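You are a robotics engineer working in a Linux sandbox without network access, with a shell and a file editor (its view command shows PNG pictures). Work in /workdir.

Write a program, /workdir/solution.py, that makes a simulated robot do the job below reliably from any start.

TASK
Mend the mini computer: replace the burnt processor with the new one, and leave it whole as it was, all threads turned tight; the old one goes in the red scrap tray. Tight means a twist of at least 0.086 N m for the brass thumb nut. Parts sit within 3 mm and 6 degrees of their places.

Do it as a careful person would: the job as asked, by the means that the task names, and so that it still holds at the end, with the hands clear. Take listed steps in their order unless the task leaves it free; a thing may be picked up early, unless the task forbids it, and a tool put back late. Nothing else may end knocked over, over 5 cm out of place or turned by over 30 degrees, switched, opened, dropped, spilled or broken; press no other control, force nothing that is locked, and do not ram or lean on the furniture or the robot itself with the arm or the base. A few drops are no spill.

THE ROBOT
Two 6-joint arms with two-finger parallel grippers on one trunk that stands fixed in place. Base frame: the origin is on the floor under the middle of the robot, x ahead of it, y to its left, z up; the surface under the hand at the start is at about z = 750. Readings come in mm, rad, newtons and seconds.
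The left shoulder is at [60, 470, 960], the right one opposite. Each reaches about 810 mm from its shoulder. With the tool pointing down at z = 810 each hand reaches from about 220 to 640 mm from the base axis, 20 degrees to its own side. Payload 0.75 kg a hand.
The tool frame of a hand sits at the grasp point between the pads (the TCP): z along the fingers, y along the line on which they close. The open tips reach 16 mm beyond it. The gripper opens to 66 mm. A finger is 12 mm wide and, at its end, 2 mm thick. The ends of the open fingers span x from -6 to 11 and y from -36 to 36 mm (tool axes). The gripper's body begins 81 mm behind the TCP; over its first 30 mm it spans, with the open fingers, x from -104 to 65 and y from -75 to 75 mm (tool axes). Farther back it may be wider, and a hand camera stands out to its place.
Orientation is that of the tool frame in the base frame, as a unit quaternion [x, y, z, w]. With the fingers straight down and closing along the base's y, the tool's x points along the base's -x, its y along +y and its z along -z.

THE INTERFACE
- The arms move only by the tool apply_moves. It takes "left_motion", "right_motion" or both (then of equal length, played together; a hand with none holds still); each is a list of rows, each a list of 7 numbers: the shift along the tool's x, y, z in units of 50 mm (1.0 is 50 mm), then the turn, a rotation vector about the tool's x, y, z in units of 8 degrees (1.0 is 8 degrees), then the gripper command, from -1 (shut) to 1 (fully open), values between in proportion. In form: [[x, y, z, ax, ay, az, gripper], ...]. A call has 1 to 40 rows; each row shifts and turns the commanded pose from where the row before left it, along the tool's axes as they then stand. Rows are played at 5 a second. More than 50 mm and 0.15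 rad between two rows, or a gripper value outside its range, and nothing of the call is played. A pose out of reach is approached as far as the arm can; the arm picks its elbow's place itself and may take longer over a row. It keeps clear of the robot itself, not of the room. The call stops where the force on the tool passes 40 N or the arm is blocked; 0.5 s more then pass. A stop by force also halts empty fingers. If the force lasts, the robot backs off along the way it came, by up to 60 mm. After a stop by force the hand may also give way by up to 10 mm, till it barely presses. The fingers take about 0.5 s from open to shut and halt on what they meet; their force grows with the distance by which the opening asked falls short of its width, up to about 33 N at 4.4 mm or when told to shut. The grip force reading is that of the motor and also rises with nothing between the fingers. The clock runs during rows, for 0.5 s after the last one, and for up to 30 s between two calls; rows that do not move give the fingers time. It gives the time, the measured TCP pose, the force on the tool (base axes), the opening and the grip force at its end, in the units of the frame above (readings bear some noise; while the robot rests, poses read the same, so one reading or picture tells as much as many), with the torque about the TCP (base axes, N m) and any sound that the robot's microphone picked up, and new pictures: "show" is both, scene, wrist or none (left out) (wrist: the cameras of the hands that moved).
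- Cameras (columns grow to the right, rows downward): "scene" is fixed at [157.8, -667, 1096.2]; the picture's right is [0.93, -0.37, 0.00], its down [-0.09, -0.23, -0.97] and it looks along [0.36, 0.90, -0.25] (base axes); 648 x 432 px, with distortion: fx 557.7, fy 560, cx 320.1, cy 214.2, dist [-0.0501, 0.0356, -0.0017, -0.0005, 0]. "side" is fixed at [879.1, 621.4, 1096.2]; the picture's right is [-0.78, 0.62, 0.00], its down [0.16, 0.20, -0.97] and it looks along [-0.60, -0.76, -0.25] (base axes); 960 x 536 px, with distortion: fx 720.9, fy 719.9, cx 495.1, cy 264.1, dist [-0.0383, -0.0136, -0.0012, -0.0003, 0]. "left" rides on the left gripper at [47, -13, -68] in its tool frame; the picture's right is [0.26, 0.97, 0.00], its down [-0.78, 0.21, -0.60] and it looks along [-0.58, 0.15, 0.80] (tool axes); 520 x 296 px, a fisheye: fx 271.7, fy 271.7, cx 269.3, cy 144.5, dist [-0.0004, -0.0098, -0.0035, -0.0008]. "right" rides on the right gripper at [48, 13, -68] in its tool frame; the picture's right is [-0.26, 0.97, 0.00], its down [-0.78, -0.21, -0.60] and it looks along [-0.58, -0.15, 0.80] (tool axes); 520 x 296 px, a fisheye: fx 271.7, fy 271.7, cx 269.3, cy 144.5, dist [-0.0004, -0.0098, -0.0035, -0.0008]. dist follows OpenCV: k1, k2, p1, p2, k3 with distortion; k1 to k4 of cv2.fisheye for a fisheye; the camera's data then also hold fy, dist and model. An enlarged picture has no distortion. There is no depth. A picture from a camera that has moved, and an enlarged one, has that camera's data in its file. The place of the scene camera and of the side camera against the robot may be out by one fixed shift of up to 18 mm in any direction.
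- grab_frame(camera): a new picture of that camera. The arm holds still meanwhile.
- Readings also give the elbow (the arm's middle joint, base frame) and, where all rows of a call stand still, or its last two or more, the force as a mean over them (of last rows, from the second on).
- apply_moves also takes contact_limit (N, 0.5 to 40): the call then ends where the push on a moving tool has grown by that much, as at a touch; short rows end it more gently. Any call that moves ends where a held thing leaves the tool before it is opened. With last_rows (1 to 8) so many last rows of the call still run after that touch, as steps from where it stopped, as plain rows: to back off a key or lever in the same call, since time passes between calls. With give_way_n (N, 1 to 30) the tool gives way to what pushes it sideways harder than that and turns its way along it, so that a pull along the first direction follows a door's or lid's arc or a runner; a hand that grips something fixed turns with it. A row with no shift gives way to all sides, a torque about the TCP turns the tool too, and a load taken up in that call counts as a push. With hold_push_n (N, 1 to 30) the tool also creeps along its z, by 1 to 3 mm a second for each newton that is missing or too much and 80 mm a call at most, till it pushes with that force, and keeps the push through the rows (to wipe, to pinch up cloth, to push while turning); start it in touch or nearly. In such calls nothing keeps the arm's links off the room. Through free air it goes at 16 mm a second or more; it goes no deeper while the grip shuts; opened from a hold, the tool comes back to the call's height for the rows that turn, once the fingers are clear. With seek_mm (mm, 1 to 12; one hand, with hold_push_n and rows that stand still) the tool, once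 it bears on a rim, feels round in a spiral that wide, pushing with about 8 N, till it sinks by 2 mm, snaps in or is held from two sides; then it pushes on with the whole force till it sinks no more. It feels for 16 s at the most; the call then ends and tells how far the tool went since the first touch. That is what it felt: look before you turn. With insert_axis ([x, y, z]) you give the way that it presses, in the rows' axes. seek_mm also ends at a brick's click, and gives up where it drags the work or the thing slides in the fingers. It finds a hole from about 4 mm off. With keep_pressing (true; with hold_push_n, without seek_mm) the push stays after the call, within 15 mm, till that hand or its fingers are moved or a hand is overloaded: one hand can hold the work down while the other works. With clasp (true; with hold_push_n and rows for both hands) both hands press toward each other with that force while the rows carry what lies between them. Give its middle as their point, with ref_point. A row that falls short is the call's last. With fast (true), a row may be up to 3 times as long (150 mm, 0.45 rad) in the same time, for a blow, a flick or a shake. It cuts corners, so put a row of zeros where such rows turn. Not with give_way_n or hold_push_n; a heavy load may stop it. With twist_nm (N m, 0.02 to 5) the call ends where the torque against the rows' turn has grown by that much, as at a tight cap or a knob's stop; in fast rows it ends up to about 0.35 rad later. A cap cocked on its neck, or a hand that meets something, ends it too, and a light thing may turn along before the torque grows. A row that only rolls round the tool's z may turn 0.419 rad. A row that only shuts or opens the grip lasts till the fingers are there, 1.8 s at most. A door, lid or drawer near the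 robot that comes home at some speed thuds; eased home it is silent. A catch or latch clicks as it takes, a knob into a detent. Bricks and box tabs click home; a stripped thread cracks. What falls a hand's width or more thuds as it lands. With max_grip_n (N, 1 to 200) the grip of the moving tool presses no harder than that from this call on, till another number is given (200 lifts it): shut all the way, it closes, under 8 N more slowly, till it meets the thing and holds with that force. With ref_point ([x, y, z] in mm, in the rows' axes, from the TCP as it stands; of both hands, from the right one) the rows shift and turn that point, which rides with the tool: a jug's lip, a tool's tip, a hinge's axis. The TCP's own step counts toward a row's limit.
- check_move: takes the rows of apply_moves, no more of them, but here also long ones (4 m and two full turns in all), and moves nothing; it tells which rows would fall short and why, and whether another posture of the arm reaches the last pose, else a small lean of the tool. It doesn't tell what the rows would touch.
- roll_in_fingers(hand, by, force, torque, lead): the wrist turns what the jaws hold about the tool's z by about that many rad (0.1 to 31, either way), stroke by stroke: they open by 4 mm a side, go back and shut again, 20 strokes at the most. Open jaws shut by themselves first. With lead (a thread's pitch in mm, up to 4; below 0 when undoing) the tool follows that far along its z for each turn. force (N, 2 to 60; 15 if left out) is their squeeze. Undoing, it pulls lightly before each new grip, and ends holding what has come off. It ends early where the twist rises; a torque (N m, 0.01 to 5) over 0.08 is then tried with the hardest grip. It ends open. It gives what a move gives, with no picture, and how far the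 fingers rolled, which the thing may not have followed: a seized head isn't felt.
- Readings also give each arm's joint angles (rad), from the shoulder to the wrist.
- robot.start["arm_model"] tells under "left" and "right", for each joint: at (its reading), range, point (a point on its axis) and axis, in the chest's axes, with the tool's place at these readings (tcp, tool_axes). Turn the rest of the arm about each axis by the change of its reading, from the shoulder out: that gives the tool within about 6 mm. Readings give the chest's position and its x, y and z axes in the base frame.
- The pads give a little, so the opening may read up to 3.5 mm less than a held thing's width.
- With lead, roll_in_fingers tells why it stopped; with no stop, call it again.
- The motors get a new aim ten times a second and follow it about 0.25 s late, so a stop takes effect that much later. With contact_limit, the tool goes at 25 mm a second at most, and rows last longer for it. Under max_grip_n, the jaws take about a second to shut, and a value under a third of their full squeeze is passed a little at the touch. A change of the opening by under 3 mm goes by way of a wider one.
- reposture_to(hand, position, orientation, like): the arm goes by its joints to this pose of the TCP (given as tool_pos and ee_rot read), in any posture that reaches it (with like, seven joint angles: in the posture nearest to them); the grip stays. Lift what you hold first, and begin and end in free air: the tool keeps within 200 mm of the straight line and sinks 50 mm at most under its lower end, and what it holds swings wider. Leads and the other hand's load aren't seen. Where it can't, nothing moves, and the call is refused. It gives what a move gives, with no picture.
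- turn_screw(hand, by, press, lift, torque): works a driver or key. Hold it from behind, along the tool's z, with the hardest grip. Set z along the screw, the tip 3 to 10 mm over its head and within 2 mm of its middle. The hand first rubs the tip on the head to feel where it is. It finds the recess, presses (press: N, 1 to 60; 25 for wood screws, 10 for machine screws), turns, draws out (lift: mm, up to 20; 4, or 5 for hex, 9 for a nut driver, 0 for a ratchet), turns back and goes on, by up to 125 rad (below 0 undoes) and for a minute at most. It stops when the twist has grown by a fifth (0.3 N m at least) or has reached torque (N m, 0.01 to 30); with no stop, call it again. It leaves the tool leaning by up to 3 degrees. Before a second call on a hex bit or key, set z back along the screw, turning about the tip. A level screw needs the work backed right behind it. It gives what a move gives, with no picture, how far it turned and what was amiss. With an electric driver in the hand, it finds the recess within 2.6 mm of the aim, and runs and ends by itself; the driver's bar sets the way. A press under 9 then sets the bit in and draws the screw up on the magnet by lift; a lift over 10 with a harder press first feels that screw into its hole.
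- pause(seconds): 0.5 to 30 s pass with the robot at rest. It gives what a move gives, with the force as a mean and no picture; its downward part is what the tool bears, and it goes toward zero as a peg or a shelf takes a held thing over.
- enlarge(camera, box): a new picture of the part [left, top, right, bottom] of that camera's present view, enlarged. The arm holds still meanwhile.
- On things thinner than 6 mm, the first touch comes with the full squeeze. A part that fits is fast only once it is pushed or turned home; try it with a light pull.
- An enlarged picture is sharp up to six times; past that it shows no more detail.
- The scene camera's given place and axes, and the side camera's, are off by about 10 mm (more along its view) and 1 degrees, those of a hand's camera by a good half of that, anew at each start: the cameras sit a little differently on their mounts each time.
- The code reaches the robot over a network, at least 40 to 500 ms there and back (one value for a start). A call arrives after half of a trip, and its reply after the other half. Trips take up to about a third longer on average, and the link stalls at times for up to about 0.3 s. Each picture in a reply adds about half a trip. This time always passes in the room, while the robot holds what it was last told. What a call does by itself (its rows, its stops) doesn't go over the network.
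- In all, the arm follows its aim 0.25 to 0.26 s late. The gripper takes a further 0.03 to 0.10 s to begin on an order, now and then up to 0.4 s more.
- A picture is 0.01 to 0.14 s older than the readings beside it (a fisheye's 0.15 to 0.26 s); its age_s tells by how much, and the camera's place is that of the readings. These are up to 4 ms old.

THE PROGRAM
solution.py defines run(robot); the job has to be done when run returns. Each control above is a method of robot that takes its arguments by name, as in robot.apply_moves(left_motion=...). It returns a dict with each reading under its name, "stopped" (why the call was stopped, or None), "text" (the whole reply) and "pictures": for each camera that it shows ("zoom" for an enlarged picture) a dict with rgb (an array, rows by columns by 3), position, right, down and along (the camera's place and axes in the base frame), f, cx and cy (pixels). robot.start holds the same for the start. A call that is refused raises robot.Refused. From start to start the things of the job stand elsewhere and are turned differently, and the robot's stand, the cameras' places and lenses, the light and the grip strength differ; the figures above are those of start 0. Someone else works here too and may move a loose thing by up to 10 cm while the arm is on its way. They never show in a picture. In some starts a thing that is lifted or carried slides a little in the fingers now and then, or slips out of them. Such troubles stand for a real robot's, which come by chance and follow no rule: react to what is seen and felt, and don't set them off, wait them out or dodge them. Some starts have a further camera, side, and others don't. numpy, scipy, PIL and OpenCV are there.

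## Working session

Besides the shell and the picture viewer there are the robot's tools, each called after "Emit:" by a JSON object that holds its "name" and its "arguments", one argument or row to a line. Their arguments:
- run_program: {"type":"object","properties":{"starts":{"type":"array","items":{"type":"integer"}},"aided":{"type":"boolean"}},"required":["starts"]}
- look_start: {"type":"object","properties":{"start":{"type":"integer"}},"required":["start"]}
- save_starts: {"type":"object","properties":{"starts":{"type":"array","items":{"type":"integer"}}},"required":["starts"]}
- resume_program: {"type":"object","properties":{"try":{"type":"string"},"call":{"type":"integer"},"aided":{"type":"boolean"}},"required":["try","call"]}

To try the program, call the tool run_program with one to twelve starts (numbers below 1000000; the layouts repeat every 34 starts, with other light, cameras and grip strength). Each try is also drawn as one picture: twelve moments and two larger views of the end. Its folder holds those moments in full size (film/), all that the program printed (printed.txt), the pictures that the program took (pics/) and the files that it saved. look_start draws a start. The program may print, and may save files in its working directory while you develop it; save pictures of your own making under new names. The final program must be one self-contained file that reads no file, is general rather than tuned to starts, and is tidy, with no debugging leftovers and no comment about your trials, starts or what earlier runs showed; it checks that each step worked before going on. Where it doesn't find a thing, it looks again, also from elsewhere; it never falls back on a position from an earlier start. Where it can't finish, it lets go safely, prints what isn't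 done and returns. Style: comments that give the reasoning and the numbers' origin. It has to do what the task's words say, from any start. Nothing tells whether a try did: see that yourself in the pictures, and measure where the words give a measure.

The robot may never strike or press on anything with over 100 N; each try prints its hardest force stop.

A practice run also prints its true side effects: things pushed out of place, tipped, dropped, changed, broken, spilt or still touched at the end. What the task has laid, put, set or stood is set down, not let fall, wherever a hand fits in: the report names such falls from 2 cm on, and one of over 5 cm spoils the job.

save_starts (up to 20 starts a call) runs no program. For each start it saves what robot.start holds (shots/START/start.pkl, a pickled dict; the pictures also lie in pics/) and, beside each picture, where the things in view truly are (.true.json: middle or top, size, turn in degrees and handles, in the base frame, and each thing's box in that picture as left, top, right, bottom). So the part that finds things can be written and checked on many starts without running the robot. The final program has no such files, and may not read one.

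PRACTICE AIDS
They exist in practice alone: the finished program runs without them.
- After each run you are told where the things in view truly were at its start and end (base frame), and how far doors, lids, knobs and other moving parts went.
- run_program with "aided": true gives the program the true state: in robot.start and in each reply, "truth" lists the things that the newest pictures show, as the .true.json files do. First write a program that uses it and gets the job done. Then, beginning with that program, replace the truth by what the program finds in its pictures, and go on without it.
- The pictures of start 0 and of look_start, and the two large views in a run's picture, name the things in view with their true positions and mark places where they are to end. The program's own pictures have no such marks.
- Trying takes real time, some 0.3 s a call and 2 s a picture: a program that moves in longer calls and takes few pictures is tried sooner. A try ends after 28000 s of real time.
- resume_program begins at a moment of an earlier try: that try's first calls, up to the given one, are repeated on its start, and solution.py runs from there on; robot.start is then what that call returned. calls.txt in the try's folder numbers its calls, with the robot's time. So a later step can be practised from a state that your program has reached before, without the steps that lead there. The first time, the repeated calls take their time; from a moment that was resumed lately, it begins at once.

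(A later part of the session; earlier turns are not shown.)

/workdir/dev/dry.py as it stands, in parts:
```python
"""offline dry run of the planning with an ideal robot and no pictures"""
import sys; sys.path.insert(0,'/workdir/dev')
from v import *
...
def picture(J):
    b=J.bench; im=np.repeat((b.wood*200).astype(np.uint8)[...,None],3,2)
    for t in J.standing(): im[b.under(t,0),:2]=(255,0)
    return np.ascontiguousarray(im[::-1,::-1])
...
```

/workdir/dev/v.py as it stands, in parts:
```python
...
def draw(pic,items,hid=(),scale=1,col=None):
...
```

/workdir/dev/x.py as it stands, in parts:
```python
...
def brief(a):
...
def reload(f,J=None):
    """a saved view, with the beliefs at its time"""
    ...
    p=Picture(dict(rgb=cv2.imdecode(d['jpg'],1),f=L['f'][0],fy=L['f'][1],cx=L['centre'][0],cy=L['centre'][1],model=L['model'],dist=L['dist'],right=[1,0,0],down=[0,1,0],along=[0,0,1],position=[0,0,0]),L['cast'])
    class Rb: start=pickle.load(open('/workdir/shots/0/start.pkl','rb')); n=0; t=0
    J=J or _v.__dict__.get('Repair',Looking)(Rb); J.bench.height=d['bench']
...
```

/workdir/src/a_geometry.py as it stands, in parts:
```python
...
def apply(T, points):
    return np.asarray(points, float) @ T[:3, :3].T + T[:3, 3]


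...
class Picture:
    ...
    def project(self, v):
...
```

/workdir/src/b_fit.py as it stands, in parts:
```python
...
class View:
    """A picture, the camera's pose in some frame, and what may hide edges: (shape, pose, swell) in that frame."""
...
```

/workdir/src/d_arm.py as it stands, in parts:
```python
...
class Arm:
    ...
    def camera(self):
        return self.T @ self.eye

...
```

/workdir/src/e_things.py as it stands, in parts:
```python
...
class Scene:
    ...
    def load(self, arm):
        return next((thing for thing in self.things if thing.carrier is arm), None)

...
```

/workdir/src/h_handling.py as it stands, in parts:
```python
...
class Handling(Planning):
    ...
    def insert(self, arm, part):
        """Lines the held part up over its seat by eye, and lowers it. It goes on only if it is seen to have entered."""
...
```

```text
truly, at the end (base frame, mm): opened mini computer middle [373.0, 102.0, 787.0], turned -86.0 degrees; new processor middle [400.0, 277.0, 764.0], turned -118.0 degrees; finned heat sink middle [373.0, 102.0, 786.0], turned -86.0 degrees; blue clamp bar middle [373.0, 102.0, 800.0], turned -86.0 degrees; brass thumb nut middle [370.0, 148.0, 809.0], turned -86.0 degrees; brass thumb nut middle [376.0, 56.0, 809.0], turned -86.0 degrees; fan bracket middle [412.0, 143.0, 796.0], turned -90.0 degrees; red scrap tray top [378.0, -58.0, 754.0], turned -179.0 degrees; chip rest middle [400.0, 277.0, 756.0], turned -118.0 degrees; red scrap tray middle [378.0, -58.0, 761.0], turned -179.0 degrees; microfibre cloth middle [613.0, 138.0, 753.0]; laptop bottom cover middle [610.0, 443.0, 752.0], turned -95.0 degrees; steel screw dish middle [750.0, 200.0, 765.0], turned -90.0 degrees; kitchen scale tare button middle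 [584.0, -190.0, 769.0], slid to -0.0 (shut 0.0, open 2.0)
truly, parts that move: kitchen scale tare button slides from 0 (shut) to 2 (open) mm: -0 at the start, -0 to -0 on the way, -0 at the end
done
sim 45.7 pics 18 real 62 cpu 10 MB 241
Setback: the left arm was stopped: dropped on purpose.
Setback: the left arm was stopped: dropped on purpose.
Setback: the left arm was stopped: stopped in row 9 (left hand): the held thing left the tool; the commanded pose is now the measured one.
Setback: not enough values to unpack (expected 3, got 0).
Setback: not enough values to unpack (expected 3, got 0).
Setback: not enough values to unpack (expected 3, got 0).
Setback: not enough values to unpack (expected 3, got 0).
Setback: not enough values to unpack (expected 3, got 0).
Setback: not enough values to unpack (expected 3, got 0).
Setback: not enough values to unpack (expected 3, got 0).
Setback: not enough values to unpack (expected 3, got 0).
Setback: not enough values to unpack (expected 3, got 0).
tak:fan br1 put:fan br1 tak:fan br0FAILED sim 313.5 MB 422

start 19: the program ran to its end; ended at 981 s after 707 calls; force stops 1, the hardest at 42 N; side effects: mc case is still touched; picture: runs/031_start19/film.png
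truly, at the start (base frame, mm): opened mini computer middle [505.0, -80.0, 787.0], turned -58.0 degrees; new processor middle [492.0, 168.0, 764.0], turned -55.0 degrees; finned heat sink middle [505.0, -80.0, 786.0], turned -58.0 degrees; blue clamp bar middle [505.0, -80.0, 800.0], turned -58.0 degrees; brass thumb nut middle [480.0, -41.0, 809.0], turned -58.0 degrees; brass thumb nut middle [530.0, -119.0, 809.0], turned -58.0 degrees; fan bracket middle [505.0, -80.0, 814.0], turned -58.0 degrees; red scrap tray top [515.0, -260.0, 754.0], turned -90.0 degrees; chip rest middle [492.0, 168.0, 756.0], turned -55.0 degrees; red scrap tray middle [515.0, -260.0, 761.0], turned -90.0 degrees; kitchen scale tare button middle [684.0, -290.0, 769.0], slid to -0.0 (shut 0.0, open 2.0); microfibre cloth middle [713.0, 38.0, 753.0]
truly, at the end (base frame, mm): opened mini computer middle [372.0, 137.0, 787.0], turned -89.0 degrees; new processor middle [387.0, 282.0, 764.0], turned -122.0 degrees; finned heat sink middle [372.0, 137.0, 786.0], turned -89.0 degrees; blue clamp bar middle [366.0, 138.0, 800.0], turned -97.0 degrees; brass thumb nut middle [466.0, 283.0, 756.0], turned -60.0 degrees; brass thumb nut middle [394.0, 97.0, 772.0], turned -152.0 degrees; fan bracket middle [493.0, 346.0, 757.0], turned -17.0 degrees; red scrap tray top [515.0, -260.0, 754.0], turned -90.0 degrees; chip rest middle [386.0, 282.0, 756.0], turned -122.0 degrees; microfibre cloth middle [713.0, 38.0, 753.0]; tools drawer middle [544.0, -90.0, 587.0], slid to 0.0 (shut 0.0, open 380.0); red scrap tray middle [515.0, -260.0, 761.0], turned -90.0 degrees; laptop bottom cover middle [710.0, 343.0, 752.0], turned -95.0 degrees; kitchen scale tare button middle [684.0, -290.0, 769.0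], slid to -0.0 (shut 0.0, open 2.0)
truly, parts that move: kitchen scale tare button slides from 0 (shut) to 2 (open) mm: -0 at the start, -0 to -0 on the way, -0 at the end; tools drawer slides from 0 (shut) to 380 (open) mm: 0 at the start, 0 to 0 on the way, 0 at the end; drives drawer slides from 0 (shut) to 380 (open) mm: 0 at the start, 0 to 0 on the way, 0 at the end; cables drawer slides from 0 (shut) to 380 (open) mm: 0 at the start, 0 to 0 on the way, 0 at the end
done
sim 118.2 pics 30 real 139 cpu 17 MB 263
Setback: the left arm was stopped: dropped on purpose.
Setback: the left arm was stopped: dropped on purpose.
Setback: the left arm was stopped: dropped on purpose.
Setback: the left arm was stopped: stopped in row 8 (left hand): the held thing left the tool; the commanded pose is now the measured one.
Setback: the left arm was stopped: dropped on purpose.
Setback: the left arm can't reach [483. 274. 775.].
Setback: the left arm was stopped: stopped in row 9 (left hand): the held thing left the tool; the commanded pose is now the measured one.
Setback: the left arm was stopped: dropped on purpose.
Setback: the left arm was stopped: dropped on purpose.
Setback: the fingers didn't get down beside a thumb nut.
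Setback: the fingers didn't get down beside a thumb nut.
Setback: the fingers didn't get down beside a thumb nut.
Setback: the fingers didn't get down beside a thumb nut.
Setback: the fingers didn't close on a thumb nut.
Setback: the left arm can't reach [399.  90. 795.].
Setback: the left arm was stopped: stopped in row 6 (left hand): the force on the tool passed its limit at 42 N (the readings are from after the stop); the commanded pose is now the measured one.
tak:fan br1 put:fan br1 tak:fan br0 tak:nut02 tak:nut12FAILED sim 981.0 MB 424

start 21: the program ran to its end; ended at 217 s after 154 calls; force stops 0; side effects: none; picture: runs/031_start21/film.png
truly, at the start (base frame, mm): opened mini computer middle [444.0, 108.0, 787.0], turned -101.0 degrees; new processor middle [422.0, 342.0, 764.0], turned -102.0 degrees; finned heat sink middle [444.0, 108.0, 786.0], turned -101.0 degrees; blue clamp bar middle [444.0, 108.0, 800.0], turned -101.0 degrees; fan bracket middle [444.0, 108.0, 814.0], turned -101.0 degrees; red scrap tray top [465.0, -110.0, 754.0], turned -90.0 degrees; red scrap tray middle [465.0, -110.0, 761.0], turned -90.0 degrees; chip rest middle [422.0, 342.0, 756.0], turned -102.0 degrees; kitchen scale tare button middle [634.0, -140.0, 769.0], slid to -0.0 (shut 0.0, open 2.0); kitchen scale middle [720.0, -85.0, 759.0], turned -90.0 degrees
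truly, at the end (base frame, mm): opened mini computer middle [444.0, 108.0, 787.0], turned -101.0 degrees; new processor middle [422.0, 342.0, 764.0], turned -102.0 degrees; finned heat sink middle [444.0, 108.0, 786.0], turned -101.0 degrees; blue clamp bar middle [444.0, 108.0, 800.0], turned -101.0 degrees; brass thumb nut middle [453.0, 153.0, 809.0], turned -101.0 degrees; brass thumb nut middle [435.0, 63.0, 809.0], turned -101.0 degrees; fan bracket middle [493.0, 138.0, 796.0], turned -106.0 degrees; red scrap tray top [465.0, -110.0, 754.0], turned -90.0 degrees; chip rest middle [422.0, 342.0, 756.0], turned -102.0 degrees; microfibre cloth middle [663.0, 188.0, 753.0]; red scrap tray middle [465.0, -110.0, 761.0], turned -90.0 degrees; kitchen scale tare button middle [634.0, -140.0, 769.0], slid to -0.0 (shut 0.0, open 2.0); kitchen scale middle [720.0, -85.0, 759.0], turned -90.0 degrees; steel screw dish middle [800.0, 250.0, 765.0], turned -90.0 degrees; laptop bottom cover middle [660.0, 493.0, 752.0], turned -95.0 degrees
truly, parts that move: kitchen scale tare button slides from 0 (shut) to 2 (open) mm: -0 at the start, -0 to -0 on the way, -0 at the end; cables drawer slides from 0 (shut) to 380 (open) mm: 0 at the start, 0 to 0 on the way, 0 at the end; drives drawer slides from 0 (shut) to 380 (open) mm: 0 at the start, 0 to 0 on the way, 0 at the end
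done
sim 49.6 pics 20 real 66 cpu 9 MB 232
Setback: the left arm was stopped: dropped on purpose.
Setback: the left arm was stopped: dropped on purpose.
Setback: the left hand can't get at the fan bracket.
Setback: the left hand can't get at the fan bracket.
Setback: the left hand can't get at the fan bracket.
Setback: the left hand can't get at the fan bracket.
Setback: the left hand can't get at the fan bracket.
Setback: the left hand can't get at the fan bracket.
Setback: the left hand can't get at the fan bracket.
Setback: the left hand can't get at the fan bracket.
Setback: the left hand can't get at the fan bracket.
tak:fan br1 put:fan br1FAILED sim 216.5 MB 422

start 26: the program ran to its end; ended at 205 s after 154 calls; force stops 0; side effects: none; picture: runs/031_start26/film.png
truly, at the start (base frame, mm): opened mini computer middle [399.0, 137.0, 787.0], turned -132.0 degrees; new processor middle [360.0, 342.0, 764.0], turned -79.0 degrees; finned heat sink middle [399.0, 137.0, 786.0], turned -132.0 degrees; blue clamp bar middle [399.0, 137.0, 800.0], turned -132.0 degrees; brass thumb nut middle [430.0, 171.0, 809.0], turned -132.0 degrees; brass thumb nut middle [368.0, 103.0, 809.0], turned -132.0 degrees; fan bracket middle [399.0, 137.0, 814.0], turned -132.0 degrees; red scrap tray top [415.0, -110.0, 754.0], turned -90.0 degrees; red scrap tray middle [415.0, -110.0, 761.0], turned -90.0 degrees; kitchen scale tare button middle [584.0, -140.0, 769.0], slid to -0.0 (shut 0.0, open 2.0); chip rest middle [360.0, 342.0, 756.0], turned -79.0 degrees; kitchen scale middle [670.0, -85.0, 759.0], turned -90.0 degrees; microfibre cloth middle [613.0, 188.0, 753.0]
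truly, at the end (base frame, mm): opened mini computer middle [399.0, 137.0, 787.0], turned -132.0 degrees; new processor middle [360.0, 342.0, 764.0], turned -79.0 degrees; finned heat sink middle [399.0, 137.0, 786.0], turned -132.0 degrees; blue clamp bar middle [399.0, 137.0, 800.0], turned -132.0 degrees; brass thumb nut middle [430.0, 171.0, 809.0], turned -132.0 degrees; brass thumb nut middle [368.0, 103.0, 809.0], turned -132.0 degrees; fan bracket middle [394.0, 75.0, 799.0], turned -126.0 degrees; red scrap tray top [415.0, -110.0, 754.0], turned -90.0 degrees; red scrap tray middle [415.0, -110.0, 761.0], turned -90.0 degrees; chip rest middle [360.0, 342.0, 756.0], turned -79.0 degrees; microfibre cloth middle [613.0, 188.0, 753.0]; kitchen scale tare button middle [584.0, -140.0, 769.0], slid to -0.0 (shut 0.0, open 2.0); kitchen scale middle [670.0, -85.0, 759.0], turned -90.0 degrees; cables drawer middle [444.0, 60.0, 497.0], slid to 0.0 (shut 0.0, open 380.0)
truly, parts that move: kitchen scale tare button slides from 0 (shut) to 2 (open) mm: -0 at the start, -0 to -0 on the way, -0 at the end; cables drawer slides from 0 (shut) to 380 (open) mm: 0 at the start, 0 to 0 on the way, 0 at the end
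done
sim 52.8 pics 20 real 67 cpu 10 MB 233
Setback: the left arm was stopped: dropped on purpose.
Setback: the left arm was stopped: dropped on purpose.
Setback: not enough values to unpack (expected 3, got 0).
Setback: not enough values to unpack (expected 3, got 0).
Setback: not enough values to unpack (expected 3, got 0).
Setback: not enough values to unpack (expected 3, got 0).
Setback: not enough values to unpack (expected 3, got 0).
Setback: not enough values to unpack (expected 3, got 0).
Setback: not enough values to unpack (expected 3, got 0).
Setback: not enough values to unpack (expected 3, got 0).
Setback: not enough values to unpack (expected 3, got 0).
tak:fan br1 put:fan br1FAILED sim 204.5 MB 436

start 27: the program ran to its end; ended at 1282 s after 807 calls; force stops 0; side effects: none; picture: runs/031_start27/film.png
truly, at the start (base frame, mm): opened mini computer middle [430.0, 134.0, 787.0], turned -85.0 degrees; new processor middle [437.0, 284.0, 764.0], turned -94.0 degrees; finned heat sink middle [430.0, 134.0, 786.0], turned -85.0 degrees; blue clamp bar middle [430.0, 134.0, 800.0], turned -85.0 degrees; brass thumb nut middle [426.0, 180.0, 809.0], turned -85.0 degrees; fan bracket middle [430.0, 134.0, 814.0], turned -85.0 degrees; red scrap tray top [415.0, -110.0, 754.0], turned -90.0 degrees; red scrap tray middle [415.0, -110.0, 761.0], turned -90.0 degrees; kitchen scale tare button middle [584.0, -140.0, 769.0], slid to -0.0 (shut 0.0, open 2.0); chip rest middle [437.0, 284.0, 756.0], turned -94.0 degrees; kitchen scale middle [670.0, -85.0, 759.0], turned -90.0 degrees; microfibre cloth middle [613.0, 188.0, 753.0]
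truly, at the end (base frame, mm): opened mini computer middle [435.0, 129.0, 787.0], turned -84.0 degrees; new processor middle [429.0, 192.0, 783.0], turned -15.0 degrees; finned heat sink middle [407.0, 383.0, 761.0], turned -15.0 degrees; blue clamp bar middle [308.0, 9.0, 753.0], turned -63.0 degrees; brass thumb nut middle [305.0, 105.0, 756.0], turned 79.0 degrees; fan bracket middle [293.0, 289.0, 757.0], turned -98.0 degrees; burnt processor middle [366.0, 271.0, 752.0], turned -13.0 degrees; red scrap tray top [415.0, -110.0, 754.0], turned -90.0 degrees; chip rest middle [437.0, 284.0, 756.0], turned -94.0 degrees; microfibre cloth middle [613.0, 188.0, 753.0]; red scrap tray middle [415.0, -110.0, 761.0], turned -90.0 degrees; steel screw dish middle [750.0, 250.0, 765.0], turned -90.0 degrees; cables drawer middle [444.0, 60.0, 497.0], slid to 0.0 (shut 0.0, open 380.0); laptop bottom cover middle [610.0, 493.0, 752.0], turned -95.0 degrees; kitchen scale tare button middle [584.0, -140.0, 769.0], slid to -0.0 (shut 0.0, open 2.0); kitchen scale middle [670.0, -85.0, 759.0], turned -90.0 degrees
truly, parts that move: kitchen scale tare button slides from 0 (shut) to 2 (open) mm: -0 at the start, -0 to -0 on the way, -0 at the end; fume fan switch slides from 0 (shut) to 12 (open) mm: 0 at the start, 0 to 0 on the way, 0 at the end; fume fan rotor turns from 0 (shut) to 360 (open) degrees: -0 at the start, -0 to -0 on the way, -0 at the end; cables drawer slides from 0 (shut) to 380 (open) mm: 0 at the start, 0 to 0 on the way, 0 at the end
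done
sim 48.5 pics 16 real 58 cpu 8 MB 199
Setback: the left arm was stopped: dropped on purpose.
Setback: the left arm was stopped: stopped in row 5 (left hand): the held thing left the tool; the commanded pose is now the measured one.
Setback: the left arm was stopped: dropped on purpose.
Setback: the left arm was stopped: stopped in row 8 (left hand): the held thing left the tool; the commanded pose is now the measured one.
Setback: the left arm was stopped: dropped on purpose.
Setback: the left arm was stopped: dropped on purpose.
Setback: the left arm was stopped: stopped in row 6 (left hand): the held thing left the tool; the commanded pose is now the measured one.
Setback: the left arm was stopped: dropped on purpose.
Setback: the left arm was stopped: dropped on purpose.
Setback: the left arm was stopped: dropped on purpose.
Setback: the fingers didn't close on the clamp bar.
Setback: the left arm was stopped: dropped on purpose.
Setback: the left arm was stopped: dropped on purpose.
Setback: the left arm was stopped: dropped on purpose.
Setback: the left arm was stopped: dropped on purpose.
Setback: the left arm was stopped: dropped on purpose.
Setback: the left hand can't get at the new processor.
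Setback: the left hand can't get at the new processor.
Setback: the left hand can't get at the new processor.
Setback: the left hand can't get at the new processor.
Setback: the left hand can't get at the new processor.
Setback: the new processor isn't seen where it should be.
Setback: the new processor isn't seen where it should be.
Setback: the left arm can't reach [433. 179. 798.].
Setback: the left arm was stopped: out of reach.
tak:fan br0 put:fan br1 tak:fan br0 tak:nut02 tak:nut12 tak:clamp 2 tak:heat s2 not:burnt 0 tak:burnt 2 put:new pr1FAILED sim 1281.6 MB 432

start 31: the program ran to its end; ended at 1422 s after 1040 calls; force stops 0; side effects: none; picture: runs/031_start31/film.png
truly, at the start (base frame, mm): opened mini computer middle [410.0, 211.0, 787.0], turned -91.0 degrees; new processor middle [569.0, 204.0, 764.0], turned -106.0 degrees; finned heat sink middle [410.0, 211.0, 786.0], turned -91.0 degrees; blue clamp bar middle [410.0, 211.0, 800.0], turned -91.0 degrees; fan bracket middle [410.0, 211.0, 814.0], turned -91.0 degrees; red scrap tray top [433.0, 13.0, 754.0], turned 40.0 degrees; red scrap tray middle [433.0, 13.0, 761.0], turned 40.0 degrees; chip rest middle [569.0, 204.0, 756.0], turned -106.0 degrees
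truly, at the end (base frame, mm): opened mini computer middle [399.0, 203.0, 787.0], turned -91.0 degrees; new processor middle [399.0, 203.0, 773.0], turned -91.0 degrees; finned heat sink middle [399.0, 203.0, 786.0], turned -92.0 degrees; blue clamp bar middle [399.0, 203.0, 800.0], turned -92.0 degrees; brass thumb nut middle [400.0, 249.0, 809.0], turned -72.0 degrees; brass thumb nut middle [398.0, 157.0, 809.0], turned 68.0 degrees; fan bracket middle [431.0, 418.0, 757.0], turned -1.0 degrees; burnt processor middle [366.0, 57.0, 752.0], turned -53.0 degrees; red scrap tray top [433.0, 13.0, 754.0], turned 40.0 degrees; red scrap tray middle [433.0, 13.0, 761.0], turned 40.0 degrees; chip rest middle [569.0, 204.0, 756.0], turned -106.0 degrees; microfibre cloth middle [713.0, 188.0, 753.0]; kitchen scale tare button middle [684.0, -140.0, 769.0], slid to -0.0 (shut 0.0, open 2.0)
truly, parts that move: tools drawer slides from 0 (shut) to 380 (open) mm: 0 at the start, 0 to 0 on the way, 0 at the end; cables drawer slides from 0 (shut) to 380 (open) mm: 0 at the start, 0 to 0 on the way, 0 at the end; kitchen scale tare button slides from 0 (shut) to 2 (open) mm: -0 at the start, -0 to -0 on the way, -0 at the end; drives drawer slides from 0 (shut) to 380 (open) mm: 0 at the start, 0 to 0 on the way, 0 at the end
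done
sim 46.9 pics 18 real 61 cpu 9 MB 234
Setback: the left arm was stopped: dropped on purpose.
Setback: the fan bracket isn't seen where it should be.
Setback: the left arm was stopped: dropped on purpose.
Setback: the left arm was stopped: dropped on purpose.
Setback: the left arm was stopped: dropped on purpose.
Setback: a thumb nut isn't seen where it should be.
Setback: the left arm was stopped: dropped on purpose.
Setback: the left arm was stopped: dropped on purpose.
Setback: the left arm was stopped: out of reach.
Setback: the left arm was stopped: dropped on purpose.
Setback: the left arm was stopped: dropped on purpose.
Setback: the left arm was stopped: dropped on purpose.
Setback: the left arm was stopped: dropped on purpose.
Setback: the left arm was stopped: dropped on purpose.
Setback: the left arm was stopped: dropped on purpose.
Setback: the left arm was stopped: dropped on purpose.
Setback: the left arm was stopped: dropped on purpose.
Setback: the left arm was stopped: dropped on purpose.
Setback: the left arm was stopped: dropped on purpose.
tak:fan br1 put:fan br1 tak:fan br0 tak:nut02 tak:nut12 tak:clamp 1 tak:heat s2 not:burnt 0 tak:burnt 2 put:new pr1 put:heat s1 put:clamp 1 put:nut01 put:nut11 sim 1422.1 MB 472
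```

```bash
cd /workdir
cat > dev/dl.py <<'E'
from x import *
def drops(pat='runs/03[1-9]_start*/drop_*.pkl'):
    out=[]; last=None
    for f in sorted(glob.glob('/workdir/'+pat),key=lambda f:(os.path.dirname(f),int(f.split('_')[-1][:-4]))):
        d=pickle.load(open(f,'rb')); d['dir']=os.path.dirname(f); d['id']=d['dir'].split('/')[-1].replace('_start','s')+'/%d'%d['ns'][0]
        key=(d['dir'],d['part'],tuple(d['truth'][0]['centre']))
        if key!=last and d['T'] is not None: out.append(d)
        last=key
    return out
def views_of(d,J=None):
    V=[]
    for n,c in zip(d['ns'],d['cams']):
        J,v,e=reload(d['dir']+'/%03d_v.pkl'%n,J); s=c@inv(v.camera); V.append(View(v.picture,c,[(a,s@T,w) for a,T,w in v.hiders]))
    part=J.things[d['part']]; part.doubt=60
    for t in J.things:
        if t is not part: t.doubt=0
    return J,part,V
def crop(v,T,part,size=150,Ts=()):
    c=v.picture.project(apply(inv(v.camera)@T,(0,0,part.size[2]/2))); r=int(max(40,.75*max(part.size[0],40)*v.picture.f[0]/np.linalg.norm(T[:3,3]-v.camera[:3,3])))
    im=draw(v.picture,[(part.shape,inv(v.camera)@X) for X in Ts]) if Ts else v.picture.rgb
    return cv2.resize(cv2.getRectSubPix(im,(2*r,2*r),(float(c[0]),float(c[1]))),(size,size),interpolation=cv2.INTER_AREA)
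E
cat > /tmp/t.py <<'E'
import sys; sys.path.insert(0,'/workdir/dev')
from dl import *
D=drops(); J=None; print(len(D)); ims={}
for d in D:
    J,part,V=views_of(d,J); im=crop(V[-1],d['T'],part,150); t=d['truth'][0]
    cv2.putText(im,d['id'][3:]+' t%d'%t['tilt'],(2,12),0,.42,(255,255,0),1); ims.setdefault(brief(part)[:3],[]).append(im)
for k,v in ims.items(): print(k,len(v))
def sheet(L,f,c=10):
    L=L+[0*L[0]]*(-len(L)%c); cv2.imwrite(f,np.vstack([np.hstack(L[i:i+c]) for i in range(0,len(L),c)])[...,::-1])
sheet(ims['fan']+ims['cla'],'/tmp/a.png',9); sheet(ims['nut'],'/tmp/b.png',9); sheet(ims['hea']+ims['bur']+ims['new'],'/tmp/c.png',9)
E
python /tmp/t.py
```

```text
98
fan 25
nut 39
cla 13
hea 10
bur 8
new 3
```

View /tmp/a.png

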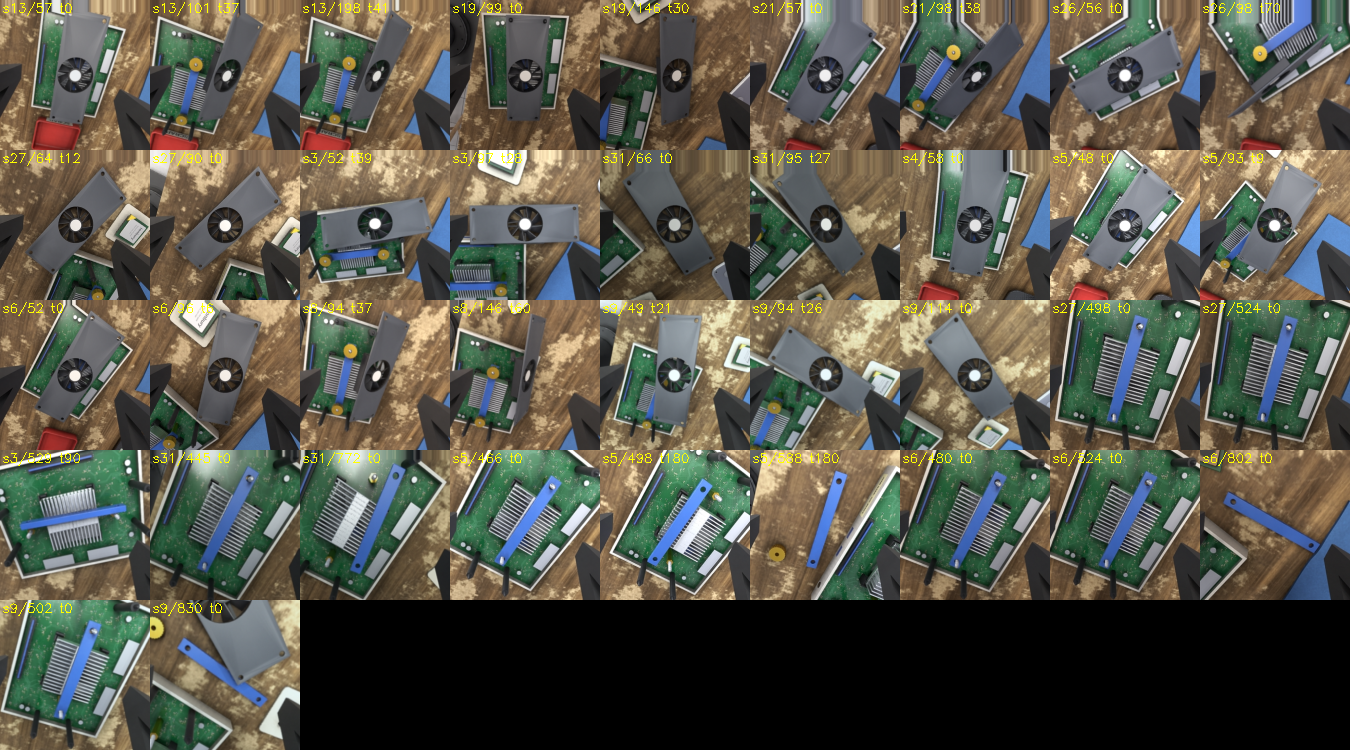

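View /tmp/b.png

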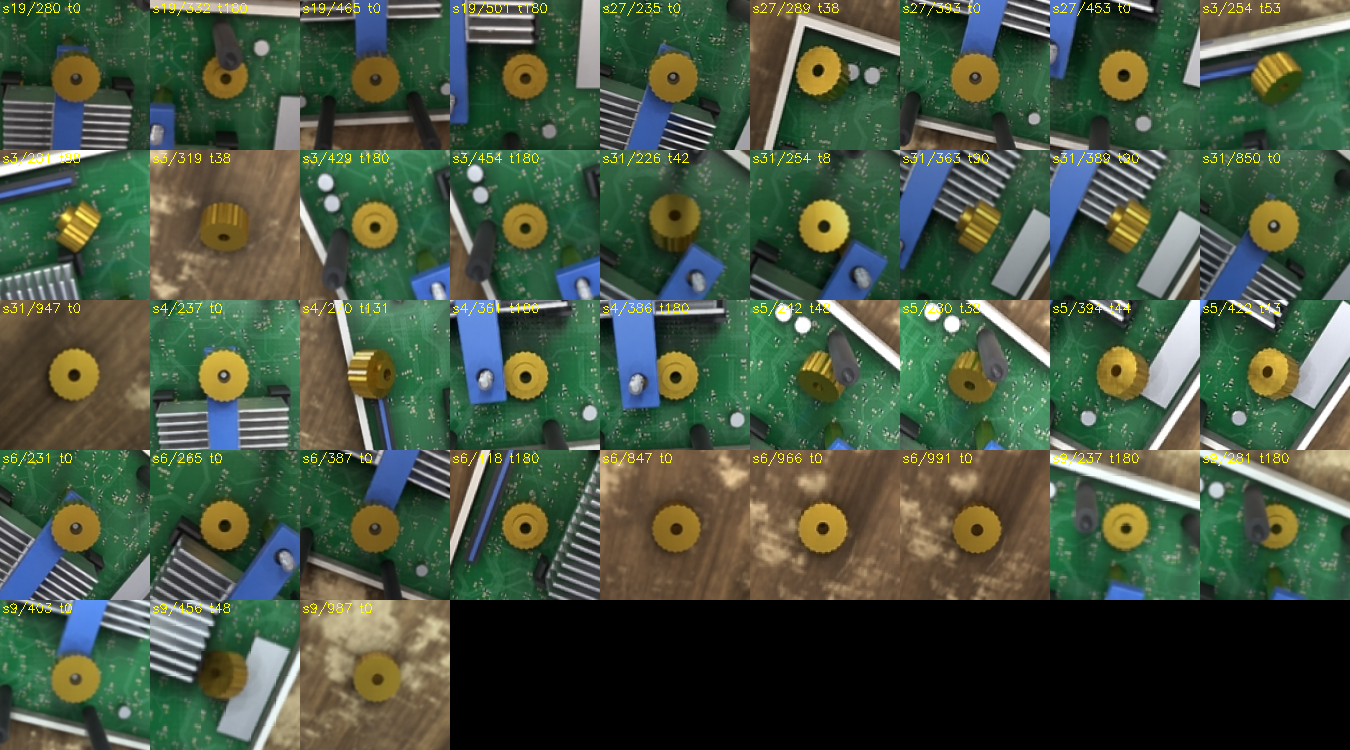

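View /tmp/c.png

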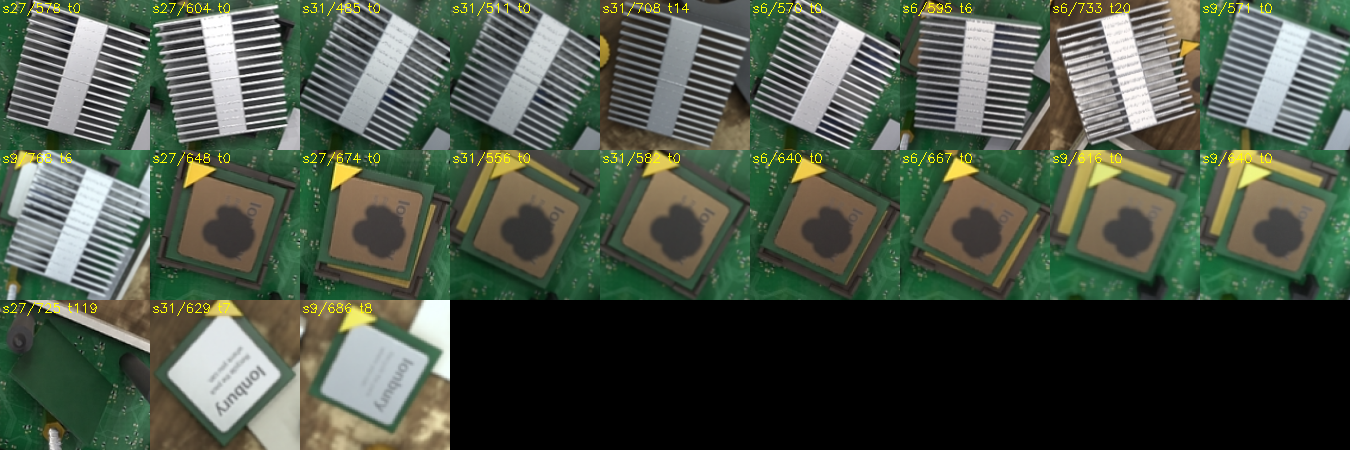

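```bash
cd /workdir/runs; for f in 031_start*/log.txt; do grep -n "##.*left the tool" $f | cut -d: -f1 | while read n; do echo "== $f $n"; head -$((n+1)) $f | grep -v "fit computer\|TRUE" | tail -14 | grep -E "any_grip|take|set_down|insert|grip|##|hand \[|unscrew|screw_down" | tail -5| cut -c1-170; sed -n "$((n+1))p" $f | cut -c1-140; done; done
```

```text
== 031_start13/log.txt 308
   187 grip 0 -> 56.1 33.0 moved [0.3 0.2 0. ]
   ## 188 apply_moves {} ['heard: pop']
   189 fit fan bracket 0.87/275  [ 0.3  0.  -0.1] [ 0.  -0.1 -0. ] hand [ -7.3   0.  -21.9] [ 0.  -0.2 -0. ] SEAT [-0.6  0.3 10.5] tilt 0.2 yaw -0.2 0.2s
  > 189 t236 set_down L fan bracket parking
   ## 190 apply_moves {} ['stopped in row 9 (left hand): the held thing left the tool; the commanded pose is now the measured one']
   190 move [343.4 380.2 799.8]@2 err [  55.5 -170.6   62.8] [ -0.5  -0.4 -53. ] F [-8.6, 4.7, -0.2] gap 0.0
== 031_start19/log.txt 461
 > 288 t400 unscrew L nut0
  299 grip 0 -> 16.4 33.4 moved [ 0.1  1.7 -0.5]
  ## 300 apply_moves {} ['stopped in row 8 (left hand): the held thing left the tool; the commanded pose is now the measured one']
  300 roll -2.70 {} -> 0.279 [0.11, 0.23, 0.04] gap 0.0
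== 031_start19/log.txt 646
  417 grip 0 -> 16.1 32.9 moved [0.7 0.3 1.1]
  419 grip 28 -> 28.3 0.0 moved [ 1.3 -0.8  1.1]
  426 grip 0 -> 16.6 33.0 moved [0.1 0.1 0. ]
  ## 427 apply_moves {} ['stopped in row 9 (left hand): the held thing left the tool; the commanded pose is now the measured one']
  427 roll -2.70 {} -> -0.031 [-0.3, -0.1, 0.05] gap 0.0
== 031_start27/log.txt 135
   79 grip 0 -> 56.0 32.9 moved [ 0.6 -0.2 -0.2]
   81 fit fan bracket 0.82/282  [-0.2 -0.1 -0.4] [ 0.2 -0.  -0.2] hand [ -3.7  -0.1 -21.6] [ 0.2  2.  -0.2] 0.2s
  > 81 t126 set_down L fan bracket parking
   ## 82 apply_moves {} ['stopped in row 5 (left hand): the held thing left the tool; the commanded pose is now the measured one']
   82 move [287.6 273.1 798.6]@-100 err [ 0.8 -1.4 -0.6] [-0.3 -0.2  0. ] F [1.5, -0.6, -0.4] gap 0.0
== 031_start27/log.txt 374
 > 243 t395 unscrew L nut0
  253 grip 0 -> 16.6 32.6 moved [ 0.4 -0.5  0.2]
  ## 254 apply_moves {} ['stopped in row 8 (left hand): the held thing left the tool; the commanded pose is now the measured one']
  254 roll -2.70 {} -> 0.372 [0.07, 0.19, 0.03] gap 0.2
== 031_start27/log.txt 598
  415 grip 0 -> 16.3 33.0 moved [-0.4  0.5 -0.2]
  ## 416 apply_moves {} ['stopped in row 6 (left hand): the held thing left the tool; the commanded pose is now the measured one']
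  416 roll -2.70 {} -> 1.025 [-0.11, -0.03, 0.03] gap 0.0
== 031_start3/log.txt 90
   40 grip 0 -> 56.5 32.5 moved [-0.3  1.1 -0.6]
   ## 42 apply_moves {} ['heard: pop']
  > 43 t65 set_down L fan bracket parking
   ## 44 apply_moves {} ['stopped in row 6 (left hand): the held thing left the tool; the commanded pose is now the measured one']
   44 move [399.6 386.2 796.7]@-14 err [  77.1 -246.4   78.4] [-1.6 -0.9 34.9] F [-13.8, 8.3, -1.0] gap 0.0
== 031_start6/log.txt 887
  > 578 t795 take L heat sink
   584 grip 0 -> 55.4 33.1 moved [-0.   0.8 -0.5]
   586 fit heat sink 0.90/572  [-0.8 -0.   0.3] [-0.4  0.2 -0.2] hand [ -3.1  -0.  -23.3] [-0.4  0.1 -0.2] SEAT [-1.8 -1.3 10. ] tilt 0.4 yaw -0.1 0.2s
  > 586 t805 set_down L heat sink parking
   ## 587 apply_moves {} ['stopped in row 8 (left hand): the held thing left the tool; the commanded pose is now the measured one']
   587 move [315.  292.2 800. ]@5 err [  99.1 -155.7   63.6] [  0.2  -0.1 -75.2] F [-9.9, 9.3, 0.4] gap 0.0
== 031_start6/log.txt 1466
 > 974 t1317 take L nut1
  980 grip 0 -> 17.0 33.4 moved [-0.8  0.6 -0.6]
  982 fit nut1 0.80/87  [  1.3  -0.5 -10.9] [ 0.1  2.2 -0. ] hand [ -2.8   0.5 -30.6] [ -3.3   0.2 180. ] 0.1s
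 > 982 t1326 insert L nut1
  ## 983 apply_moves {} ['stopped in row 1 (left hand): the held thing left the tool; the commanded pose is now the measured one']
  983 move [423.7  42.6 861. ]@-49 err [-90.3 169.4 -74.4] [-2.7 -2.3  1.2] F [-0.1, -1.0, 4.1] gap 0.1
== 031_start9/log.txt 622
 > 411 t648 unscrew L nut1
  422 grip 0 -> 16.5 32.7 moved [ 0.  -0.   0.1]
  ## 423 apply_moves {} ['stopped in row 15 (left hand): the held thing left the tool; the commanded pose is now the measured one']
  423 roll -2.70 {} -> -2.452 [0.26, 0.04, -0.02] gap 0.0
== 031_start9/log.txt 1429
  942 grip 28 -> 28.2 0.1 moved [ 0.5  0.5 -0. ]
  948 grip 0 -> 16.8 33.7 moved [ 0.1  0.1 -0. ]
  950 grip 28 -> 28.0 0.0 moved [ 0.  -0.5 -0. ]
  953 grip 0 -> 16.7 33.3 moved [ 0.4  0.3 -0. ]
  ## 954 apply_moves {'twist_nm': 0.13} ['stopped in row 7 (left hand): the held thing left the tool; the commanded pose is now the measured one']
  954 roll 2.70 {'twist_nm': 0.13} -> -1.021 [-0.13, -0.17, -0.04] gap 0.0
```

```bash
cd /workdir/runs; show(){ sed -n "$2,$3p" $1 | grep -v "fit computer\|TRUE\|attempt\|TROUBLE" | sed 's/the commanded pose is now the measured one//; s/(the readings are from after the stop)//; s/^ *//' | cut -c1-${4:-165}; }; n=$(grep -n "force on the tool" 031_start4/log.txt | head -1 | cut -d: -f1); show 031_start4/log.txt $((n-42)) $((n+62))
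```

```text
< parking [440.  364.  750.1]@-35
75 move [446.1 359.6 797.6]@-36 err [-4.3 -2.5 -2.8] [-1.1  0.5  0.2] F [-1.5, -0.5, 3.1] gap 56.4
76 fit fan bracket 0.81/252  [ 0.1  0.  -0.1] [-0.  -0.1  0.1] hand [ -7.4   0.  -21.6] [-0.  -0.1  0.1] 0.1s
77 move [446.  359.7 776.7]@-36 err [ 1.6 -4.7  1.4] [-0.9 -0.2 -0.1] F [-7.6, 2.7, 3.8] gap 56.4
78 move [446.  359.7 769.2]@-36 err [ 1.8 -4.7  3. ] [-0.9 -0.3  0.4] F [2.8, -1.1, 10.2] gap 56.4
> 78 t108 let_go L fan bracket None
79 grip 66 -> 66.0 0.1 moved [0. 0. 0.]
80 move [447.7 355.3 795.2]@-35 err [ 0.5 -0.2  0.6] [-0.2 -0.1  0.2] F [-0.4, 0.1, -8.1]
81 fit fan bracket 0.89/265  [-0.6 -0.1  0.3] [0. 0. 0.]  0.2s
=== step put_in fan bracket call 81 t 111.9
> 81 t112 take L fan bracket
82 move [447.7 354.8 802.8]@-35 err [ 0.2 -1.1  0.8] [-0.6 -0.   0.3] F [-1.0, 0.6, -8.1]
83 fit fan bracket 0.90/264  [ 0.3 -0.2  0.2] [-0.  -0.   0.1]  0.2s
84 move [447.8 354.5 785.1]@-35 err [ 1.1 -1.6  0.9] [-0.4 -0.2  0.2] F [3.1, -0.5, 4.5]
85 move [447.8 354.5 785.1]@-35 err [ 0.7 -1.4  0.5] [-0.4 -0.2  0.2] F [1.6, -0.6, 3.3]
86 move [447.8 354.5 785.1]@-35 err [-0.8 -0.3 -1.3] [-0.   0.1 -0.1] F [-0.7, 0.8, 3.7]
87 fit fan bracket 0.85/269  [-0.6  0.3 -0.8] [-0.1  0.   0.1]  0.2s
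88 move [447.6 355.  772. ]@-35 err [ 0.3 -1.1  0.5] [-0.1 -0.1  0.1] F [2.5, -1.0, 4.5]
89 grip 0 -> 56.2 33.0 moved [-0.5  0.4 -0.4]
90 move [447.4 354.4 784. ]@-35 err [-1.1  0.  -0.7] [-0.   0.2  0.1] F [-0.5, 0.1, -7.9] gap 56.2
91 fit fan bracket 0.81/252  [0.3 0.  0.6] [-0.1 -0.1 -0.2] hand [ -7.6   0.  -21.2] [-0.1 -0.1 -0.2] 0.2s
> 91 t122 insert L fan bracket
92 move [430.1 143.2 848.1]@-79 err [2.2 2.4 1. ] [ 1.1 -0.9 -0.5] F [-10.5, 9.7, 1.7] gap 56.2
93 fit fan bracket 0.81/252  [-0.  0.  0.] [ 0.   0.  -0.2] hand [ -7.6   0.  -21.2] [ 0.  -0.  -0.2] SEAT [-3.3  3.8 21.3] tilt 1.3 yaw -0.3 0.2s
DROP the fan bracket at [-8.  2. 75.] gap 55.9
95 move [429.6 142.1 838. ]@-79 err [ 2.1  1.1 -0.2] [ 0.5 -0.5 -0.5] F [5.0, -5.1, 8.1] gap 55.9
> 95 t128 recover fan bracket
> 96 t129 set_down L fan bracket parking
> 96 t129 parking L fan bracket
< parking [440.  364.  750.1]@-36
97 move [446.2 359.5 797.2]@-36 err [  0.5 -12.7  -0.8] [-0.7 -0.1 -1. ] F [7.6, -8.3, 25.7] gap 55.9
98 fit fan bracket 0.81/252  [-0.7 -0.2 -1.3] [-1.2  0.8  0.1] hand [ -8.3  -0.2 -22.4] [-1.2  0.8  0.1] 0.1s
## 99 apply_moves {} ['stopped in row 3 (left hand): the force on the tool passed its limit at 44 N ; ']
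99 move [446.5 359.4 778.2]@-36 err [ -0.7 -12.   13.1] [-0.5 -0.5 -1.1] F [-3.1, 1.3, -2.2] gap 56.4
> 99 t134 recover fan bracket
> 100 t135 set_down L fan bracket parking
> 100 t135 parking L fan bracket
< parking [440.  364.  750.1]@-35
101 move [446.5 359.4 799.2]@-36 err [ 1.8 14.  -3.2] [1.4 0.4 0.9] F [8.2, -2.9, -8.2] gap 56.4
102 fit fan bracket 0.76/257  [-0.4 -0.4  4.9] [-2.5  1.9  0.3] hand [ -8.7  -0.4 -17.5] [-2.5  2.7  0.3] 0.1s
## 103 apply_moves {} ['stopped in row 5 (left hand): the force on the tool passed its limit at 60 N ; ']
103 move [446.4 359.5 774.2]@-36 err [-1.1 11.3 16. ] [ 0.9  0.6 -1.7] F [-6.8, 2.2, 2.4] gap 56.4
> 103 t138 recover fan bracket
> 104 t139 set_down L fan bracket parking
> 104 t139 parking L fan bracket
< parking [440.  372.  750.1]@-34
105 move [446.5 367.6 795.2]@-34 err [-3.7  3.  -4.7] [ 0.5  0.6 -0.2] F [12.4, -1.6, -4.0] gap 56.4
106 fit fan bracket 0.77/256  [ 0.2 -0.4  0.1] [-2.6 -2.1 -0.2] hand [ -8.5  -0.4 -17.4] [-2.6  0.6 -0.1] 0.2s
## 107 apply_moves {} ['stopped in row 4 (left hand): the force on the tool passed its limit at 40 N ; ']
107 move [446.9 367.4 773.9]@-34 err [ 1.1  1.2 16.4] [-0.2 -0.8 -1.6] F [2.5, -0.5, 2.6] gap 56.4
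> 107 t142 recover fan bracket
> 108 t142 set_down L fan bracket parking
> 108 t142 parking L fan bracket
< parking [440.  364.  750.1]@-36
109 move [446.8 359.2 794.9]@-36 err [-4.9  0.3 -3.2] [ 0.2  0.6 -0.3] F [-6.9, 2.8, -2.4] gap 56.4
110 fit fan bracket 0.78/256  [-0.  -0.4  0.1] [-2.8 -0.  -0.2] hand [ -8.6  -0.4 -17.4] [-2.8  0.6 -0.2] 0.1s
111 move [446.8 359.2 773.9]@-36 err [ 6.2 -1.9 16.9] [-0.5 -1.3 -0.2] F [-18.2, 5.6, 32.2] gap 56.4
## 112 apply_moves {} ['stopped in row 7 (left hand): the force on the tool passed its limit at 40 N ; ']
112 move [446.8 359.2 766.4]@-36 err [ 6.1 -2.1 16. ] [-0.5 -1.3 -0.4] F [-2.6, 0.8, 3.2] gap 57.0
> 112 t148 recover fan bracket
> 113 t148 set_down L fan bracket parking
> 113 t148 parking L fan bracket
< parking [440.  372.  750.1]@-35
114 move [446.9 367.3 794.9]@-34 err [ -4.2  -5.2 -10.4] [-0.1  0.9  1. ] F [15.4, -6.2, -7.6] gap 57.0
115 fit fan bracket 0.40/258 BAD [-2.4 -1.   4.1] [-1.5  6.3 -0.7] hand [-10.9  -1.  -13.2] [-1.5  6.9 -0.7] 0.2s
115 fit fan bracket 0.80/260  [-0.8 -1.2  5.5] [-11.4   5.2   0. ] hand [ -9.3  -1.2 -11.9] [-11.4   5.8   0.1] 0.7s
116 move [446.5 367.4 773.6]@-34 err [-1.5 -4.6  9.4] [ 0.1 -0.5 -2.9] F [-2.9, -2.8, 19.0] gap 57.0
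## 117 apply_moves {} ['stopped in row 4 (left hand): the force on the tool passed its limit at 43 N ; ']
117 move [446.5 367.4 766.1]@-34 err [-0.7 -5.4 17.4] [-0.3 -0.6 -3.2] F [-0.3, 0.2, 3.3] gap 57.0
> 117 t153 recover fan bracket
> 118 t154 set_down L fan bracket parking
> 118 t154 parking L fan bracket
< parking [440.  372.  750.1]@-35
119 move [446.5 367.3 794.6]@-34 err [-4.4 -2.2 -9.9] [0.2 1.3 0.1] F [-0.2, -5.0, -9.7] gap 57.0
120 fit fan bracket 0.38/264 BAD [-0.4 -0.2  0.2] [-1.8 -1.1 -0. ] hand [ -9.7  -0.2 -11.6] [-1.8  4.8  0.1] 0.1s
120 fit fan bracket 0.79/260  [-0.  -1.2  0. ] [-11.5   0.   -0.5] hand [ -9.3  -1.2 -11.8] [-11.5   5.9   0.1] 0.9s
## 121 apply_moves {} ['stopped in row 4 (left hand): the force on the tool passed its limit at 50 N ; ']
121 move [446.5 367.3 773.6]@-34 err [-3.4 -3.   9.2] [-0.2  0.3 -1.9] F [-3.0, 0.9, 2.3] gap 57.0
> 121 t158 recover fan bracket
> 122 t159 set_down L fan bracket parking
> 122 t159 parking L fan bracket
< parking [440.  372.  750.1]@-35
```

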